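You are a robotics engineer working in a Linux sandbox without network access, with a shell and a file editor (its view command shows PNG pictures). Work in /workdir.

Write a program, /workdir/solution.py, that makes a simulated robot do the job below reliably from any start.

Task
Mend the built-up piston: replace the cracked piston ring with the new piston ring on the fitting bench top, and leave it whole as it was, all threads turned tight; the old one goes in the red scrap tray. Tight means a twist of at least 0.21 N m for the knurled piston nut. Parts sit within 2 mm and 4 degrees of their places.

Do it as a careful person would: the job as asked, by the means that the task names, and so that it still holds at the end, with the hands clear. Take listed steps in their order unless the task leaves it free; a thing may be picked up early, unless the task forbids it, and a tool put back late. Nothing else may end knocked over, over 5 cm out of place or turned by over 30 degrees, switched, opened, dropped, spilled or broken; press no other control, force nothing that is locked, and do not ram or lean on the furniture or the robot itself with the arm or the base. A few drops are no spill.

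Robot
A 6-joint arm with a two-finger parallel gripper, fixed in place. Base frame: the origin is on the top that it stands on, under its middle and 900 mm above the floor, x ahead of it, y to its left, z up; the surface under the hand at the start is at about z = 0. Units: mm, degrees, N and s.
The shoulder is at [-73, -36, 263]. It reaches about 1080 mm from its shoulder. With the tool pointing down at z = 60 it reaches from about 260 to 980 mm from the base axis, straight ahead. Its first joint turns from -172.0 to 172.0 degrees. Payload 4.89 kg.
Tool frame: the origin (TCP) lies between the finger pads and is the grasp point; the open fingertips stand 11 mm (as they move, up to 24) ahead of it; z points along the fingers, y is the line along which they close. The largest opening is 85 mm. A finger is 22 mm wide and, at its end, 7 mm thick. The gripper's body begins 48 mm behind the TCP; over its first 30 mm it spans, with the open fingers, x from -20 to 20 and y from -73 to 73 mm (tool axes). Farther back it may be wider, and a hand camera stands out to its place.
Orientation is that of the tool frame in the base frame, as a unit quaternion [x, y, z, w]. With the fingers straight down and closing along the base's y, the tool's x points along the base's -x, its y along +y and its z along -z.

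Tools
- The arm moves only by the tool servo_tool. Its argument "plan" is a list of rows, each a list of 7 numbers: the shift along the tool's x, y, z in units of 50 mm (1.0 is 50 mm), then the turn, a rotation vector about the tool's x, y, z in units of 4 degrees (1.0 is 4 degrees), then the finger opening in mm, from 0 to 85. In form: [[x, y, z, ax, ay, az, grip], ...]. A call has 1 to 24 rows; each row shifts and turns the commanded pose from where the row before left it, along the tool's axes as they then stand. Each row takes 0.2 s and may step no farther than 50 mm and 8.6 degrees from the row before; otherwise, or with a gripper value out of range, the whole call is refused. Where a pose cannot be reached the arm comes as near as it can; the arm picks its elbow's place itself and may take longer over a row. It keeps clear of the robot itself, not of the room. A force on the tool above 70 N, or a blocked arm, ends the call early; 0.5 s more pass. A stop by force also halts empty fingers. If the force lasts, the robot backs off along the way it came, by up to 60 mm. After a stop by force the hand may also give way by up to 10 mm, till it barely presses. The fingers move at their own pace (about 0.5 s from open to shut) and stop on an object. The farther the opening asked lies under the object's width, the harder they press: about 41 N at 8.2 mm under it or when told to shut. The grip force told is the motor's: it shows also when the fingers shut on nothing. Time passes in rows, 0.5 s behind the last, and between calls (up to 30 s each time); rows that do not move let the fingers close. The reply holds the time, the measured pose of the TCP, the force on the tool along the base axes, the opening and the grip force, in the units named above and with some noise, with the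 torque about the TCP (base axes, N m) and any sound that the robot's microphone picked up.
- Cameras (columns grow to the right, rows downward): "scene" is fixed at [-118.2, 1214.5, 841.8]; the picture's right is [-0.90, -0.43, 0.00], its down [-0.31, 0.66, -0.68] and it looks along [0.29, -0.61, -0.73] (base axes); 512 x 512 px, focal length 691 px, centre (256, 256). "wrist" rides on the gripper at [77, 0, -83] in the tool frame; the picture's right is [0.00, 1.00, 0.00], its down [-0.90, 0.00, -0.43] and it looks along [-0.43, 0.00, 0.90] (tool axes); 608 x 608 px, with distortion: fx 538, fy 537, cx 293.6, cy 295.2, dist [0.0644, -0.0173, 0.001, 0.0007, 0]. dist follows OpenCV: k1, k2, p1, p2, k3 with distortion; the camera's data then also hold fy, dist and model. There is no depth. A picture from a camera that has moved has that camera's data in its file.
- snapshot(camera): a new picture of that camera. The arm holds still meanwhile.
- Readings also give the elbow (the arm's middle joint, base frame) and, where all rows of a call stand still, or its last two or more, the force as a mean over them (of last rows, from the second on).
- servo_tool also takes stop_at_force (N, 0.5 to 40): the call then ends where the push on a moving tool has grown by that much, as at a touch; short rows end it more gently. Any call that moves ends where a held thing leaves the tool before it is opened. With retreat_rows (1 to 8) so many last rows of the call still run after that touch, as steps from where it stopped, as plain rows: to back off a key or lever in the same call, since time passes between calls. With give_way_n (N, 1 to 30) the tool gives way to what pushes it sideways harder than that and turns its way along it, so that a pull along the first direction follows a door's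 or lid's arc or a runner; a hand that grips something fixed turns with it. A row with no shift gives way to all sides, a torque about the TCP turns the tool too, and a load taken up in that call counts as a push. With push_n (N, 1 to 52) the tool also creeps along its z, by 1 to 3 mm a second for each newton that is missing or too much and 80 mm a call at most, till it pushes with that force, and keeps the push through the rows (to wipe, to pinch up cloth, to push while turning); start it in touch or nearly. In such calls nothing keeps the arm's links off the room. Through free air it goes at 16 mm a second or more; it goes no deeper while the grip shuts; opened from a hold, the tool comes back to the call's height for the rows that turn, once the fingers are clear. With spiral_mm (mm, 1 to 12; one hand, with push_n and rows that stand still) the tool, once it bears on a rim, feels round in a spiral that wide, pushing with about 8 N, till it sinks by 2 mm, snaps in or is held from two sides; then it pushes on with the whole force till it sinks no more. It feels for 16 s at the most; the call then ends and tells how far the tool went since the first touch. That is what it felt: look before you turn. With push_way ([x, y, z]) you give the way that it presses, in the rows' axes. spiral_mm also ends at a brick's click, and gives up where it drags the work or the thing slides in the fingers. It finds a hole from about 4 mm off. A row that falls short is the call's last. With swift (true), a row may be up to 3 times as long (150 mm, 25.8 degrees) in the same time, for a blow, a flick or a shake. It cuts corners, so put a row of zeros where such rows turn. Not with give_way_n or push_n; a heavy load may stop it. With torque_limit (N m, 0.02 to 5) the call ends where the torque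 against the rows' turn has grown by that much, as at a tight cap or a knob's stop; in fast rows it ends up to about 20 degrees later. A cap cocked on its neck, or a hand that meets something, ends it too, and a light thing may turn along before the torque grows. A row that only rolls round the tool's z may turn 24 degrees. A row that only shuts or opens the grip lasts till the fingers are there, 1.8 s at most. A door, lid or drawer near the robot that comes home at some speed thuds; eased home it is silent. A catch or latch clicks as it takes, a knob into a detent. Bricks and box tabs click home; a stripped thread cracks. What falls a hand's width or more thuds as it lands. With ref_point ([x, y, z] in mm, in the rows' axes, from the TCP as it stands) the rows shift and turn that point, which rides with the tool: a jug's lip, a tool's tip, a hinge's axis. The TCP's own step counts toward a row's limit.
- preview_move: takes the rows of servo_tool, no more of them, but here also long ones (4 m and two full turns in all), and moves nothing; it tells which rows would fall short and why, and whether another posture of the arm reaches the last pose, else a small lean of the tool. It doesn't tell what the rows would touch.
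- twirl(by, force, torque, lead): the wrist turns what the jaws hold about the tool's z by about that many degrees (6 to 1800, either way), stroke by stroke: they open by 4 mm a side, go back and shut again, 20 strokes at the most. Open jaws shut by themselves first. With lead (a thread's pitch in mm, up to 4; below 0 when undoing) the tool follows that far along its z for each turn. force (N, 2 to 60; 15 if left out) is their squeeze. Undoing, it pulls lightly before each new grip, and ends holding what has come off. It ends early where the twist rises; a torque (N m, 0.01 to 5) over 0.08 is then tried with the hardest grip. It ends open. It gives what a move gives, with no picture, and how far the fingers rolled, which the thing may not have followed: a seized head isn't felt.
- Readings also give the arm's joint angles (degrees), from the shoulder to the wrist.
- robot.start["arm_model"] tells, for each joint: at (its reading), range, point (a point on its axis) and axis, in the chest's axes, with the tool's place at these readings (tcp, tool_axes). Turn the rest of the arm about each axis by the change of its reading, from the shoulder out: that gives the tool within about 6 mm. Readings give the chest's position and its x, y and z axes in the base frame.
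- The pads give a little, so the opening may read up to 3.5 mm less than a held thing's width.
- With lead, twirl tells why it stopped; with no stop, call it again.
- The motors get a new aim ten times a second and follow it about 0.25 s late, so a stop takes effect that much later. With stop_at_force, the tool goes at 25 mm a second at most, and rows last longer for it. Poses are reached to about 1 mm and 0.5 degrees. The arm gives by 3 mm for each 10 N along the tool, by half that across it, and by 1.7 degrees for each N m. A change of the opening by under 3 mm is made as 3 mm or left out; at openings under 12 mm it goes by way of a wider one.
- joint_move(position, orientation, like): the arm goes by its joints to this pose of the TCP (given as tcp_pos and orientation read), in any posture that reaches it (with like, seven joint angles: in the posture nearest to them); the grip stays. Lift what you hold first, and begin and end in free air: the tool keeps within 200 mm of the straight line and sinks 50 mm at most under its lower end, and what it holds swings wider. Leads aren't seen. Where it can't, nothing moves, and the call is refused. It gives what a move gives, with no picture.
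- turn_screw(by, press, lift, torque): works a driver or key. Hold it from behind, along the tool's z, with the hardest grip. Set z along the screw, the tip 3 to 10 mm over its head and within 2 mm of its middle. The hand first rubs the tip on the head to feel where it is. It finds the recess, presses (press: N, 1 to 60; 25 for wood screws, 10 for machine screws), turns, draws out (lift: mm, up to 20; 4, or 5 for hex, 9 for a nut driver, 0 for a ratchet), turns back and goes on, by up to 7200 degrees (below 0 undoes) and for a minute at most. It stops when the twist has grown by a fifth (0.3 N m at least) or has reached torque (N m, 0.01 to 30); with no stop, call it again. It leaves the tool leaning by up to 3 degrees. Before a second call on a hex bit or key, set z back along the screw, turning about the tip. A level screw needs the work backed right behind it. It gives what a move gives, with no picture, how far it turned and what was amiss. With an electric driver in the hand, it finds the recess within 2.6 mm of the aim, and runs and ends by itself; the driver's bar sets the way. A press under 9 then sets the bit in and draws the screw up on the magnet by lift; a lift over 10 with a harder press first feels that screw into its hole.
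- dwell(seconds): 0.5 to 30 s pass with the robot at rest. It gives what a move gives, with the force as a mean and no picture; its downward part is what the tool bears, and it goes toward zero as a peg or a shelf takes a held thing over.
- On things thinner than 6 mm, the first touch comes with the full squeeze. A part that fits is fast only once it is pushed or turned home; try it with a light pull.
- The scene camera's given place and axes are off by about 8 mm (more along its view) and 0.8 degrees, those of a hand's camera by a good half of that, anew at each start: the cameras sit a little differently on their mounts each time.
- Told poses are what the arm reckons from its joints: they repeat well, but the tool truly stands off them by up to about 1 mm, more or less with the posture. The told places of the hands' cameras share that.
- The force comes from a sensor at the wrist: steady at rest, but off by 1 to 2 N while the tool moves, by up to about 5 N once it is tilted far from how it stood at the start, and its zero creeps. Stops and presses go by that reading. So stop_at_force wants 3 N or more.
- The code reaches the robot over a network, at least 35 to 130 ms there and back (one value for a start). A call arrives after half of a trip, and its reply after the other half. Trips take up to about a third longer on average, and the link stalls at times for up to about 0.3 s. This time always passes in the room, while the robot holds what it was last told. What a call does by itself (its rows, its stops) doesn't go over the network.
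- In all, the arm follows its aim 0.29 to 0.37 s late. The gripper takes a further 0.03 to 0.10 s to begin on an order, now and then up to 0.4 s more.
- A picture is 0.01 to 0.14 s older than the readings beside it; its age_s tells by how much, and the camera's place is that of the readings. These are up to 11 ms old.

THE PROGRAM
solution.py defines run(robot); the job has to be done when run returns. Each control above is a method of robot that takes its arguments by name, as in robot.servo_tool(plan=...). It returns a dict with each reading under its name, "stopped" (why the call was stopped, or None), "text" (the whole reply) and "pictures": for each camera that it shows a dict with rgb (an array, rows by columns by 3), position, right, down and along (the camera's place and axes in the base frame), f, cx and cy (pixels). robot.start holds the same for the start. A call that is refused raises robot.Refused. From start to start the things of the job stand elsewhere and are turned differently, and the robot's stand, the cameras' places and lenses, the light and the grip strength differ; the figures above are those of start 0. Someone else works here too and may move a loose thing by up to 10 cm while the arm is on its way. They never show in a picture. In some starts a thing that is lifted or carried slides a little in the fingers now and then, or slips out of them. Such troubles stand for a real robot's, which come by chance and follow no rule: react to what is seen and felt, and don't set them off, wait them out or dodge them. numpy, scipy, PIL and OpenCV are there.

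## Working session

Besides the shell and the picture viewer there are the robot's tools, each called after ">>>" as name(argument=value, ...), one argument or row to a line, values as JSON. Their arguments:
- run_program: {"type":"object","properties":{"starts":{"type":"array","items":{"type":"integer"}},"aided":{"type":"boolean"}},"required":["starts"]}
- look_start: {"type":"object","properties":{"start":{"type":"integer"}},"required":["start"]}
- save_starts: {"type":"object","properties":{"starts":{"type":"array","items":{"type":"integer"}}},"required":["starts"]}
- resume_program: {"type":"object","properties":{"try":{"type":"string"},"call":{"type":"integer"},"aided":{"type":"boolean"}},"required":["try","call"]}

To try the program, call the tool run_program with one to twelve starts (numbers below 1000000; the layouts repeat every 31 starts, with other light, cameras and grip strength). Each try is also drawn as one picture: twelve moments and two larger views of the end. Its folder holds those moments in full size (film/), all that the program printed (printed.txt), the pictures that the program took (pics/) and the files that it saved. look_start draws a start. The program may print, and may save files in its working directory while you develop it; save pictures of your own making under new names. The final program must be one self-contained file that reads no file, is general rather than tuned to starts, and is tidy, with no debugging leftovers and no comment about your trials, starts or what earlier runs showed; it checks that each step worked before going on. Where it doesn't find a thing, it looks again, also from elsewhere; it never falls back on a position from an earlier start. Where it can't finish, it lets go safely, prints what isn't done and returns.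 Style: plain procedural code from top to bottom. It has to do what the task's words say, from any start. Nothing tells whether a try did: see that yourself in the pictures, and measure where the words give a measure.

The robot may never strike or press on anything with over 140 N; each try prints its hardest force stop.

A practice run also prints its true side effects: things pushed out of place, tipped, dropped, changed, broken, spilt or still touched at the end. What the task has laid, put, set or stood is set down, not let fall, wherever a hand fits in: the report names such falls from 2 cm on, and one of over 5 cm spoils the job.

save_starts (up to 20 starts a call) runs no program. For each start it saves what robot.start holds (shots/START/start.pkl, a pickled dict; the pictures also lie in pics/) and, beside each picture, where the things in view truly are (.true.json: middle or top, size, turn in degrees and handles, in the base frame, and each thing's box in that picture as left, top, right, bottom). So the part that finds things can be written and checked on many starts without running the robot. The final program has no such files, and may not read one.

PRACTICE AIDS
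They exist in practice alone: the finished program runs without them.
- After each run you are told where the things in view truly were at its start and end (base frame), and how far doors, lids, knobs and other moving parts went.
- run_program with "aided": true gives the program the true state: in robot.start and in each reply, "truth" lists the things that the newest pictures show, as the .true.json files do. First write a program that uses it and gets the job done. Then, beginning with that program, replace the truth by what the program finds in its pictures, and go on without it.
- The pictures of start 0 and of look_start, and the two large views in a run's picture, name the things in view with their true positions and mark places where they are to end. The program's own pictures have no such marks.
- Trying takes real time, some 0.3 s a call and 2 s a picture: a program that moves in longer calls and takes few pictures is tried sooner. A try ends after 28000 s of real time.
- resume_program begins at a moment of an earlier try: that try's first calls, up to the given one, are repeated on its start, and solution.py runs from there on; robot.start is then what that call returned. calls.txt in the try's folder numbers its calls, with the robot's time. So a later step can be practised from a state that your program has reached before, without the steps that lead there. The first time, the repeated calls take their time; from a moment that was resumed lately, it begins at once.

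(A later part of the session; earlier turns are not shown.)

>>> run_program(
  starts=[1013,1047,1081,1115,1149,1183,1217,1251,1285,1319,1353,1387],
)

```text
start 1013: the program ran to its end; ended at 828 s after 293 calls; force stops 0; side effects: none; picture: runs/027_start1013/film.png
truly, at the start (base frame, mm): piston ring middle [149.0, 513.0, 4.0], turned 174.0 degrees; bronze spacer ring middle [144.0, 670.0, 82.0], turned 90.0 degrees; piston ring middle [144.0, 670.0, 90.0], turned 90.0 degrees; piston follower middle [144.0, 670.0, 99.0], turned 90.0 degrees; knurled piston nut middle [144.0, 670.0, 110.0], turned 90.0 degrees; cracked piston ring middle [144.0, 670.0, 74.0], turned 90.0 degrees; scrap tray top [234.0, 836.0, 4.0], turned 56.0 degrees; ear defenders middle [-296.0, 490.0, 418.0], turned -90.0 degrees; ear defenders middle [-296.0, 490.0, 645.0], turned -90.0 degrees; pipe wrench middle [-303.0, 770.0, 341.0], turned 19.0 degrees; job card middle [-136.0, 470.0, 0.0], turned 96.0 degrees; ink pad middle [-136.0, 640.0, 8.0], turned 90.0 degrees; flat screwdriver middle [-308.0, 211.0, 404.0], turned 142.0 degrees; rubber stamp middle [-136.0, 770.0, 39.0], turned 90.0 degrees; steel parts dish middle [-176.0, 300.0, 21.0], turned 90.0 degrees
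truly, at the end (base frame, mm): piston ring middle [144.0, 670.0, 73.0], turned 177.0 degrees; bronze spacer ring middle [144.0, 669.0, 82.0], turned 87.0 degrees; piston ring middle [144.0, 670.0, 90.0], turned 85.0 degrees; piston follower middle [144.0, 671.0, 99.0], turned 84.0 degrees; knurled piston nut middle [144.0, 670.0, 110.0], turned 64.0 degrees; cracked piston ring middle [233.0, 837.0, 8.0], turned 128.0 degrees; scrap tray top [234.0, 836.0, 4.0], turned 56.0 degrees; red scrap tray middle [234.0, 836.0, 13.0], turned 56.0 degrees; ink pad middle [-136.0, 640.0, 8.0], turned 90.0 degrees; rubber stamp middle [-136.0, 770.0, 39.0], turned 90.0 degrees; second fitting bench drawer middle [132.0, 773.0, -122.0], slid to 0.0 (shut 0.0, open 445.0); job card middle [-136.0, 470.0, 0.0], turned 96.0 degrees
truly, parts that move: second fitting bench drawer slides from 0 (shut) to 445 (open) mm: 0 at the start, 0 to 0 on the way, 0 at the end; left fitting bench drawer slides from 0 (shut) to 445 (open) mm: 0 at the start, 0 to 0 on the way, 0 at the end
The piston is mended; its nut bore a twist of 0.32 N m.

start 1047: the program ran to its end; ended at 814 s after 286 calls; force stops 0; side effects: none; picture: runs/027_start1047/film.png
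truly, at the start (base frame, mm): piston ring middle [540.0, -60.0, 4.0], turned -67.0 degrees; bronze spacer ring middle [620.0, -144.0, 82.0], turned 0.0 degrees; piston ring middle [620.0, -144.0, 90.0], turned 0.0 degrees; piston follower middle [620.0, -144.0, 99.0], turned 0.0 degrees; knurled piston nut middle [620.0, -144.0, 110.0], turned 0.0 degrees; cracked piston ring middle [620.0, -144.0, 74.0], turned 0.0 degrees; scrap tray top [810.0, -48.0, 4.0], turned 0.0 degrees
truly, at the end (base frame, mm): piston ring middle [620.0, -144.0, 73.0], turned -73.0 degrees; bronze spacer ring middle [620.0, -145.0, 82.0], turned -2.0 degrees; piston ring middle [619.0, -144.0, 90.0], turned -3.0 degrees; piston follower middle [620.0, -144.0, 99.0], turned -4.0 degrees; knurled piston nut middle [620.0, -144.0, 110.0], turned -24.0 degrees; cracked piston ring middle [810.0, -49.0, 8.0], turned -26.0 degrees; scrap tray top [810.0, -48.0, 4.0], turned 0.0 degrees; red scrap tray middle [810.0, -48.0, 13.0], turned 0.0 degrees; ink pad middle [590.0, 136.0, 8.0], turned 0.0 degrees; rubber stamp middle [720.0, 136.0, 39.0], turned 0.0 degrees; job card middle [420.0, 136.0, 0.0], turned 6.0 degrees
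The piston is mended; its nut bore a twist of 0.33 N m.

start 1081: the program did not end by itself; ended at 70 s after 22 calls; force stops 0; side effects: none; picture: runs/027_start1081/film.png
truly, at the start (base frame, mm): piston ring middle [269.0, 584.0, 3.0], turned -78.0 degrees; bronze spacer ring middle [143.0, 570.0, 82.0], turned 90.0 degrees; piston ring middle [143.0, 570.0, 90.0], turned 90.0 degrees; piston follower middle [143.0, 570.0, 99.0], turned 90.0 degrees; knurled piston nut middle [143.0, 570.0, 110.0], turned 90.0 degrees; cracked piston ring middle [143.0, 570.0, 73.0], turned 90.0 degrees
truly, at the end (base frame, mm): piston ring middle [269.0, 584.0, 3.0], turned -78.0 degrees; bronze spacer ring middle [143.0, 570.0, 82.0], turned 90.0 degrees; piston ring middle [143.0, 570.0, 90.0], turned 90.0 degrees; piston follower middle [143.0, 570.0, 99.0], turned 90.0 degrees; knurled piston nut middle [143.0, 570.0, 110.0], turned 90.0 degrees; cracked piston ring middle [143.0, 570.0, 73.0], turned 90.0 degrees; red scrap tray middle [76.0, 701.0, 13.0], turned 101.0 degrees; second fitting bench drawer middle [132.0, 673.0, -123.0], slid to 0.0 (shut 0.0, open 445.0); ink pad middle [-136.0, 540.0, 8.0], turned 90.0 degrees; rubber stamp middle [-137.0, 670.0, 39.0], turned 90.0 degrees; job card middle [-136.0, 370.0, 0.0], turned 96.0 degrees
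truly, parts that move: second fitting bench drawer slides from 0 (shut) to 445 (open) mm: 0 at the start, 0 to 0 on the way, 0 at the end

start 1115: the program ran to its end; ended at 844 s after 319 calls; force stops 0; side effects: none; picture: runs/027_start1115/film.png
truly, at the start (base frame, mm): piston ring middle [160.0, 548.0, 4.0], turned -125.0 degrees; bronze spacer ring middle [144.0, 670.0, 82.0], turned 90.0 degrees; piston ring middle [144.0, 670.0, 90.0], turned 90.0 degrees; piston follower middle [144.0, 670.0, 99.0], turned 90.0 degrees; knurled piston nut middle [144.0, 670.0, 110.0], turned 90.0 degrees; cracked piston ring middle [144.0, 670.0, 74.0], turned 90.0 degrees; scrap tray top [87.0, 856.0, 4.0], turned 79.0 degrees; ear defenders middle [-296.0, 490.0, 418.0], turned -90.0 degrees; steel parts dish middle [-176.0, 300.0, 21.0], turned 90.0 degrees; job card middle [-136.0, 470.0, 0.0], turned 96.0 degrees; ink pad middle [-136.0, 640.0, 8.0], turned 90.0 degrees; pipe wrench middle [-303.0, 770.0, 341.0], turned 19.0 degrees
truly, at the end (base frame, mm): piston ring middle [144.0, 670.0, 73.0], turned -121.0 degrees; bronze spacer ring middle [143.0, 670.0, 82.0], turned 86.0 degrees; piston ring middle [144.0, 669.0, 90.0], turned 86.0 degrees; piston follower middle [144.0, 670.0, 99.0], turned 84.0 degrees; knurled piston nut middle [144.0, 670.0, 110.0], turned 63.0 degrees; cracked piston ring middle [84.0, 855.0, 8.0], turned 154.0 degrees; scrap tray top [87.0, 856.0, 4.0], turned 79.0 degrees; red scrap tray middle [87.0, 856.0, 13.0], turned 79.0 degrees; ink pad middle [-136.0, 640.0, 8.0], turned 90.0 degrees; rubber stamp middle [-136.0, 770.0, 39.0], turned 90.0 degrees; job card middle [-136.0, 470.0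, 0.0], turned 96.0 degrees
The piston is mended; its nut bore a twist of 0.32 N m.

start 1149: the program ran to its end; ended at 825 s after 271 calls; force stops 0; side effects: none; picture: runs/027_start1149/film.png
truly, at the start (base frame, mm): piston ring middle [572.0, -45.0, 4.0], turned -114.0 degrees; bronze spacer ring middle [670.0, -144.0, 82.0], turned 0.0 degrees; piston ring middle [670.0, -144.0, 90.0], turned 0.0 degrees; piston follower middle [670.0, -144.0, 99.0], turned 0.0 degrees; knurled piston nut middle [670.0, -144.0, 110.0], turned 0.0 degrees; cracked piston ring middle [670.0, -144.0, 74.0], turned 0.0 degrees; scrap tray top [865.0, -214.0, 4.0], turned -37.0 degrees; vice jaw middle [30.0, -339.0, 70.0], slid to 0.0 (shut 0.0, open 80.0)
truly, at the end (base frame, mm): piston ring middle [669.0, -144.0, 73.0], turned -120.0 degrees; bronze spacer ring middle [670.0, -144.0, 82.0], turned -10.0 degrees; piston ring middle [669.0, -144.0, 90.0], turned -2.0 degrees; piston follower middle [670.0, -144.0, 99.0], turned -3.0 degrees; knurled piston nut middle [670.0, -144.0, 110.0], turned -62.0 degrees; cracked piston ring middle [864.0, -212.0, 8.0], turned 42.0 degrees; scrap tray top [865.0, -214.0, 4.0], turned -37.0 degrees; red scrap tray middle [865.0, -214.0, 13.0], turned -37.0 degrees; ink pad middle [640.0, 136.0, 8.0], turned 0.0 degrees; rubber stamp middle [770.0, 136.0, 39.0], turned 0.0 degrees; second fitting bench drawer middle [773.0, -132.0, -122.0], slid to 0.0 (shut 0.0, open 445.0); job card middle [470.0, 136.0, 0.0], turned 6.0 degrees
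truly, parts that move: vice jaw slides from 0 (shut) to 80 (open) mm: 0 at the start, 0 to 0 on the way, 0 at the end; second fitting bench drawer slides from 0 (shut) to 445 (open) mm: 0 at the start, 0 to 0 on the way, 0 at the end; left fitting bench drawer slides from 0 (shut) to 445 (open) mm: 0 at the start, 0 to 0 on the way, 0 at the end
The piston is mended; its nut bore a twist of 0.42 N m.

start 1183: the program ran to its end; ended at 869 s after 276 calls; force stops 0; side effects: none; picture: runs/027_start1183/film.png
truly, at the start (base frame, mm): piston ring middle [193.0, 460.0, 4.0], turned 55.0 degrees; bronze spacer ring middle [94.0, 570.0, 82.0], turned 90.0 degrees; piston ring middle [94.0, 570.0, 90.0], turned 90.0 degrees; piston follower middle [94.0, 570.0, 99.0], turned 90.0 degrees; knurled piston nut middle [94.0, 570.0, 110.0], turned 90.0 degrees; cracked piston ring middle [94.0, 570.0, 74.0], turned 90.0 degrees; scrap tray top [16.0, 733.0, 4.0], turned 69.0 degrees; ear defenders middle [-346.0, 390.0, 418.0], turned -90.0 degrees; ink pad middle [-186.0, 540.0, 8.0], turned 90.0 degrees; pipe wrench middle [-353.0, 670.0, 341.0], turned 19.0 degrees; job card middle [-186.0, 370.0, 0.0], turned 96.0 degrees; rubber stamp middle [-186.0, 670.0, 39.0], turned 90.0 degrees; red scrap tray middle [16.0, 733.0, 13.0], turned 69.0 degrees
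truly, at the end (base frame, mm): piston ring middle [94.0, 570.0, 73.0], turned 69.0 degrees; bronze spacer ring middle [94.0, 570.0, 82.0], turned 84.0 degrees; piston ring middle [94.0, 570.0, 90.0], turned 88.0 degrees; piston follower middle [94.0, 570.0, 99.0], turned 89.0 degrees; knurled piston nut middle [94.0, 570.0, 110.0], turned 50.0 degrees; cracked piston ring middle [15.0, 732.0, 8.0], turned 139.0 degrees; scrap tray top [16.0, 733.0, 4.0], turned 69.0 degrees; red scrap tray middle [16.0, 733.0, 13.0], turned 69.0 degrees; ink pad middle [-186.0, 540.0, 8.0], turned 90.0 degrees; rubber stamp middle [-186.0, 670.0, 39.0], turned 90.0 degrees; second fitting bench drawer middle [82.0, 673.0, -122.0], slid to 0.0 (shut 0.0, open 445.0); job card middle [-186.0, 370.0, 0.0], turned 96.0 degrees
truly, parts that move: second fitting bench drawer slides from 0 (shut) to 445 (open) mm: 0 at the start, 0 to 0 on the way, 0 at the end; left fitting bench drawer slides from 0 (shut) to 445 (open) mm: 0 at the start, 0 to 0 on the way, 0 at the end
The nut slipped out of the fingers; looking for it.
The piston is mended; its nut bore a twist of 0.36 N m.

start 1217: the program ran to its end; ended at 852 s after 295 calls; force stops 0; side effects: none; picture: runs/027_start1217/film.png
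truly, at the start (base frame, mm): piston ring middle [133.0, 557.0, 4.0], turned 162.0 degrees; bronze spacer ring middle [94.0, 670.0, 82.0], turned 90.0 degrees; piston ring middle [94.0, 670.0, 90.0], turned 90.0 degrees; piston follower middle [94.0, 670.0, 99.0], turned 90.0 degrees; knurled piston nut middle [94.0, 670.0, 110.0], turned 90.0 degrees; cracked piston ring middle [94.0, 670.0, 74.0], turned 90.0 degrees; scrap tray top [31.0, 849.0, 4.0], turned 62.0 degrees
truly, at the end (base frame, mm): piston ring middle [94.0, 670.0, 73.0], turned 152.0 degrees; bronze spacer ring middle [93.0, 670.0, 82.0], turned 85.0 degrees; piston ring middle [93.0, 670.0, 90.0], turned 86.0 degrees; piston follower middle [94.0, 670.0, 99.0], turned 85.0 degrees; knurled piston nut middle [94.0, 670.0, 110.0], turned 56.0 degrees; cracked piston ring middle [29.0, 849.0, 8.0], turned 129.0 degrees; scrap tray top [31.0, 849.0, 4.0], turned 62.0 degrees; red scrap tray middle [31.0, 849.0, 13.0], turned 62.0 degrees; ink pad middle [-186.0, 640.0, 8.0], turned 90.0 degrees; rubber stamp middle [-186.0, 770.0, 39.0], turned 90.0 degrees; second fitting bench drawer middle [82.0, 773.0, -122.0], slid to 0.0 (shut 0.0, open 445.0); job card middle [-186.0, 470.0, 0.0], turned 96.0 degrees
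truly, parts that move: second fitting bench drawer slides from 0 (shut) to 445 (open) mm: 0 at the start, 0 to 0 on the way, 0 at the end; left fitting bench drawer slides from 0 (shut) to 445 (open) mm: 0 at the start, 0 to 0 on the way, 0 at the end
The piston is mended; its nut bore a twist of 0.32 N m.

start 1251: the program ran to its end; ended at 851 s after 298 calls; force stops 0; side effects: none; picture: runs/027_start1251/film.png
truly, at the start (base frame, mm): piston ring middle [527.0, 79.0, 4.0], turned -117.0 degrees; bronze spacer ring middle [575.0, 301.0, 82.0], turned 45.0 degrees; piston ring middle [575.0, 301.0, 91.0], turned 45.0 degrees; piston follower middle [575.0, 301.0, 99.0], turned 45.0 degrees; knurled piston nut middle [575.0, 301.0, 110.0], turned 45.0 degrees; cracked piston ring middle [575.0, 301.0, 74.0], turned 45.0 degrees; scrap tray top [760.0, 452.0, 4.0], turned 52.0 degrees; ear defenders middle [137.0, 485.0, 418.0], turned -135.0 degrees; pipe wrench middle [330.0, 688.0, 341.0], turned -26.0 degrees; ink pad middle [356.0, 478.0, 8.0], turned 45.0 degrees; rubber stamp middle [448.0, 570.0, 39.0], turned 45.0 degrees; job card middle [236.0, 358.0, 0.0], turned 51.0 degrees; bench lamp plug middle [418.0, 826.0, 120.0], turned 45.0 degrees
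truly, at the end (base frame, mm): piston ring middle [575.0, 301.0, 74.0], turned -93.0 degrees; bronze spacer ring middle [575.0, 302.0, 82.0], turned 44.0 degrees; piston ring middle [576.0, 302.0, 90.0], turned 42.0 degrees; piston follower middle [575.0, 301.0, 99.0], turned 42.0 degrees; knurled piston nut middle [575.0, 301.0, 110.0], turned 30.0 degrees; cracked piston ring middle [759.0, 454.0, 8.0], turned 19.0 degrees; scrap tray top [760.0, 452.0, 4.0], turned 52.0 degrees; red scrap tray middle [760.0, 452.0, 13.0], turned 52.0 degrees; ink pad middle [356.0, 478.0, 8.0], turned 45.0 degrees; rubber stamp middle [448.0, 570.0, 39.0], turned 45.0 degrees; job card middle [236.0, 358.0, 0.0], turned 51.0 degrees
The new ring slipped out of the fingers; looking for it.
The piston is mended; its nut bore a twist of 0.33 N m.

start 1285: the program ran to its end; ended at 942 s after 348 calls; force stops 0; side effects: none; picture: runs/027_start1285/film.png
truly, at the start (base frame, mm): piston ring middle [485.0, 202.0, 4.0], turned -116.0 degrees; bronze spacer ring middle [611.0, 407.0, 82.0], turned 45.0 degrees; piston ring middle [611.0, 407.0, 90.0], turned 45.0 degrees; piston follower middle [611.0, 407.0, 99.0], turned 45.0 degrees; knurled piston nut middle [611.0, 407.0, 110.0], turned 45.0 degrees; cracked piston ring middle [611.0, 407.0, 74.0], turned 45.0 degrees; scrap tray top [817.0, 462.0, 4.0], turned 55.0 degrees; vice jaw middle [297.0, -184.0, 70.0], slid to 0.0 (shut 0.0, open 80.0)
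truly, at the end (base frame, mm): piston ring middle [611.0, 407.0, 73.0], turned 147.0 degrees; bronze spacer ring middle [611.0, 408.0, 82.0], turned 42.0 degrees; piston ring middle [611.0, 407.0, 90.0], turned 40.0 degrees; piston follower middle [611.0, 408.0, 99.0], turned 43.0 degrees; knurled piston nut middle [611.0, 407.0, 110.0], turned 20.0 degrees; cracked piston ring middle [817.0, 464.0, 8.0], turned 18.0 degrees; scrap tray top [817.0, 462.0, 4.0], turned 55.0 degrees; red scrap tray middle [817.0, 462.0, 13.0], turned 55.0 degrees; ink pad middle [392.0, 584.0, 8.0], turned 45.0 degrees; rubber stamp middle [484.0, 676.0, 39.0], turned 45.0 degrees; second fitting bench drawer middle [676.0, 488.0, -122.0], slid to 0.0 (shut 0.0, open 445.0); job card middle [272.0, 464.0, 0.0], turned 51.0 degrees
truly, parts that move: vice jaw slides from 0 (shut) to 80 (open) mm: 0 at the start, 0 to 0 on the way, 0 at the end; second fitting bench drawer slides from 0 (shut) to 445 (open) mm: 0 at the start, 0 to 0 on the way, 0 at the end; left fitting bench drawer slides from 0 (shut) to 445 (open) mm: 0 at the start, 0 to 0 on the way, 0 at the end
The new ring slipped out of the fingers; looking for it.
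The piston is mended; its nut bore a twist of 0.32 N m.

start 1319: the program ran to its end; ended at 852 s after 292 calls; force stops 0; side effects: none; picture: runs/027_start1319/film.png
truly, at the start (base frame, mm): piston ring middle [489.0, 413.0, 4.0], turned -111.0 degrees; bronze spacer ring middle [645.0, 373.0, 82.0], turned 45.0 degrees; piston ring middle [645.0, 373.0, 91.0], turned 45.0 degrees; piston follower middle [645.0, 373.0, 99.0], turned 45.0 degrees; knurled piston nut middle [645.0, 373.0, 110.0], turned 45.0 degrees; cracked piston ring middle [645.0, 373.0, 74.0], turned 45.0 degrees; scrap tray top [800.0, 571.0, 4.0], turned 24.0 degrees
truly, at the end (base frame, mm): piston ring middle [645.0, 374.0, 74.0], turned -123.0 degrees; bronze spacer ring middle [645.0, 373.0, 82.0], turned 42.0 degrees; piston ring middle [645.0, 373.0, 90.0], turned 41.0 degrees; piston follower middle [644.0, 373.0, 99.0], turned 40.0 degrees; knurled piston nut middle [645.0, 373.0, 110.0], turned 30.0 degrees; cracked piston ring middle [805.0, 573.0, 8.0], turned 101.0 degrees; scrap tray top [800.0, 571.0, 4.0], turned 24.0 degrees; red scrap tray middle [800.0, 571.0, 13.0], turned 24.0 degrees; ink pad middle [426.0, 550.0, 8.0], turned 45.0 degrees; rubber stamp middle [518.0, 642.0, 39.0], turned 45.0 degrees; second fitting bench drawer middle [710.0, 454.0, -122.0], slid to 0.0 (shut 0.0, open 445.0); job card middle [305.0, 430.0, 0.0], turned 51.0 degrees
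truly, parts that move: second fitting bench drawer slides from 0 (shut) to 445 (open) mm: 0 at the start, 0 to 0 on the way, 0 at the end; left fitting bench drawer slides from 0 (shut) to 445 (open) mm: 0 at the start, 0 to 0 on the way, 0 at the end
The piston is mended; its nut bore a twist of 0.33 N m.

start 1353: the program ran to its end; ended at 840 s after 289 calls; force stops 0; side effects: none; picture: runs/027_start1353/film.png
truly, at the start (base frame, mm): piston ring middle [394.0, 118.0, 4.0], turned 122.0 degrees; bronze spacer ring middle [574.0, 302.0, 82.0], turned 45.0 degrees; piston ring middle [574.0, 302.0, 91.0], turned 45.0 degrees; piston follower middle [574.0, 302.0, 99.0], turned 45.0 degrees; knurled piston nut middle [574.0, 302.0, 110.0], turned 45.0 degrees; cracked piston ring middle [574.0, 302.0, 74.0], turned 45.0 degrees; scrap tray top [783.0, 426.0, 4.0], turned 71.0 degrees; red scrap tray middle [783.0, 426.0, 13.0], turned 71.0 degrees; second fitting bench drawer middle [639.0, 383.0, -122.0], slid to 0.0 (shut 0.0, open 445.0)
truly, at the end (base frame, mm): piston ring middle [574.0, 302.0, 74.0], turned 141.0 degrees; bronze spacer ring middle [575.0, 302.0, 82.0], turned 42.0 degrees; piston ring middle [574.0, 303.0, 90.0], turned 41.0 degrees; piston follower middle [574.0, 302.0, 99.0], turned 40.0 degrees; knurled piston nut middle [574.0, 302.0, 110.0], turned 21.0 degrees; cracked piston ring middle [782.0, 427.0, 8.0], turned 41.0 degrees; scrap tray top [783.0, 426.0, 4.0], turned 71.0 degrees; red scrap tray middle [783.0, 426.0, 13.0], turned 71.0 degrees; ink pad middle [355.0, 479.0, 8.0], turned 45.0 degrees; rubber stamp middle [447.0, 571.0, 39.0], turned 45.0 degrees; second fitting bench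 drawer middle [639.0, 383.0, -122.0], slid to 0.0 (shut 0.0, open 445.0); job card middle [235.0, 359.0, 0.0], turned 51.0 degrees
truly, parts that move: second fitting bench drawer slides from 0 (shut) to 445 (open) mm: 0 at the start, 0 to 0 on the way, 0 at the end; left fitting bench drawer slides from 0 (shut) to 445 (open) mm: 0 at the start, 0 to 0 on the way, 0 at the end
The piston is mended; its nut bore a twist of 0.34 N m.

start 1387: the program ran to its end; ended at 843 s after 285 calls; force stops 0; side effects: none; picture: runs/027_start1387/film.png
truly, at the start (base frame, mm): piston ring middle [10.0, 523.0, 4.0], turned 50.0 degrees; bronze spacer ring middle [94.0, 670.0, 82.0], turned 90.0 degrees; piston ring middle [94.0, 670.0, 90.0], turned 90.0 degrees; piston follower middle [94.0, 670.0, 99.0], turned 90.0 degrees; knurled piston nut middle [94.0, 670.0, 110.0], turned 90.0 degrees; cracked piston ring middle [94.0, 670.0, 74.0], turned 90.0 degrees; scrap tray top [20.0, 839.0, 4.0], turned 77.0 degrees; ear defenders middle [-346.0, 490.0, 418.0], turned -90.0 degrees
truly, at the end (base frame, mm): piston ring middle [94.0, 671.0, 73.0], turned 43.0 degrees; bronze spacer ring middle [94.0, 669.0, 82.0], turned 86.0 degrees; piston ring middle [94.0, 670.0, 90.0], turned 78.0 degrees; piston follower middle [94.0, 670.0, 99.0], turned 83.0 degrees; knurled piston nut middle [94.0, 670.0, 110.0], turned 59.0 degrees; cracked piston ring middle [20.0, 840.0, 8.0], turned 145.0 degrees; scrap tray top [20.0, 839.0, 4.0], turned 77.0 degrees; red scrap tray middle [20.0, 839.0, 13.0], turned 77.0 degrees; ink pad middle [-186.0, 640.0, 8.0], turned 90.0 degrees; rubber stamp middle [-186.0, 770.0, 39.0], turned 90.0 degrees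; job card middle [-186.0, 470.0, 0.0], turned 96.0 degrees
The piston is mended; its nut bore a twist of 0.35 N m.
```

```bash
cd /workdir && ls runs | tail -30 && ls -la runs/027_start1081 && cat runs/027_start1081/calls.txt && cat runs/027_start1081/printed.txt; md5sum solution.py; free -m; nproc
```

```text
021_start11
021_start4
021_start8
022_start21
023_start21
024_start21
025_start101
025_start103
025_start104
025_start106
025_start21
025_start25
025_start28
025_start95
026_start103
026_start21
026_start23
026_start27
027_start1013
027_start1047
027_start1081
027_start1115
027_start1149
027_start1183
027_start1217
027_start1251
027_start1285
027_start1319
027_start1353
027_start1387
total 1104
drwxr-xr-x   4 agent agent    4096 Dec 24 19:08 .
drwxr-xr-x 119 agent agent    4096 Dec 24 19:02 ..
-rw-r--r--   1 agent agent     430 Jan  1  1970 calls.txt
drwxr-xr-x   2 agent agent    4096 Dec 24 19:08 film
-rw-r--r--   1 agent agent 1050063 Jan  1  1970 film.png
drwxr-xr-x   2 agent agent    4096 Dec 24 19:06 pics
-rw-r--r--   1 agent agent       0 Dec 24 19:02 printed.txt
-rw-r--r--   1 agent agent   55205 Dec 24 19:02 solution.py
1 4.0 s servo_tool
2 6.5 s servo_tool
3 6.6 s snapshot
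4 10.8 s servo_tool
5 10.9 s snapshot
6 17.8 s servo_tool
7 17.9 s snapshot
8 22.3 s servo_tool
9 22.4 s snapshot
10 32.0 s servo_tool
11 34.1 s servo_tool
12 34.2 s snapshot
13 39.0 s servo_tool
14 39.1 s snapshot
15 48.0 s servo_tool
16 48.1 s snapshot
17 53.9 s servo_tool
18 54.0 s snapshot
19 60.7 s servo_tool
20 60.8 s snapshot
21 69.5 s servo_tool
22 69.6 s snapshot
4211d378c0e5ab3333ed00b94e632185  solution.py
               total        used        free      shared  buff/cache   available
Mem:            3984         353        3414          13         441        3630
Swap:              0           0           0
2
```

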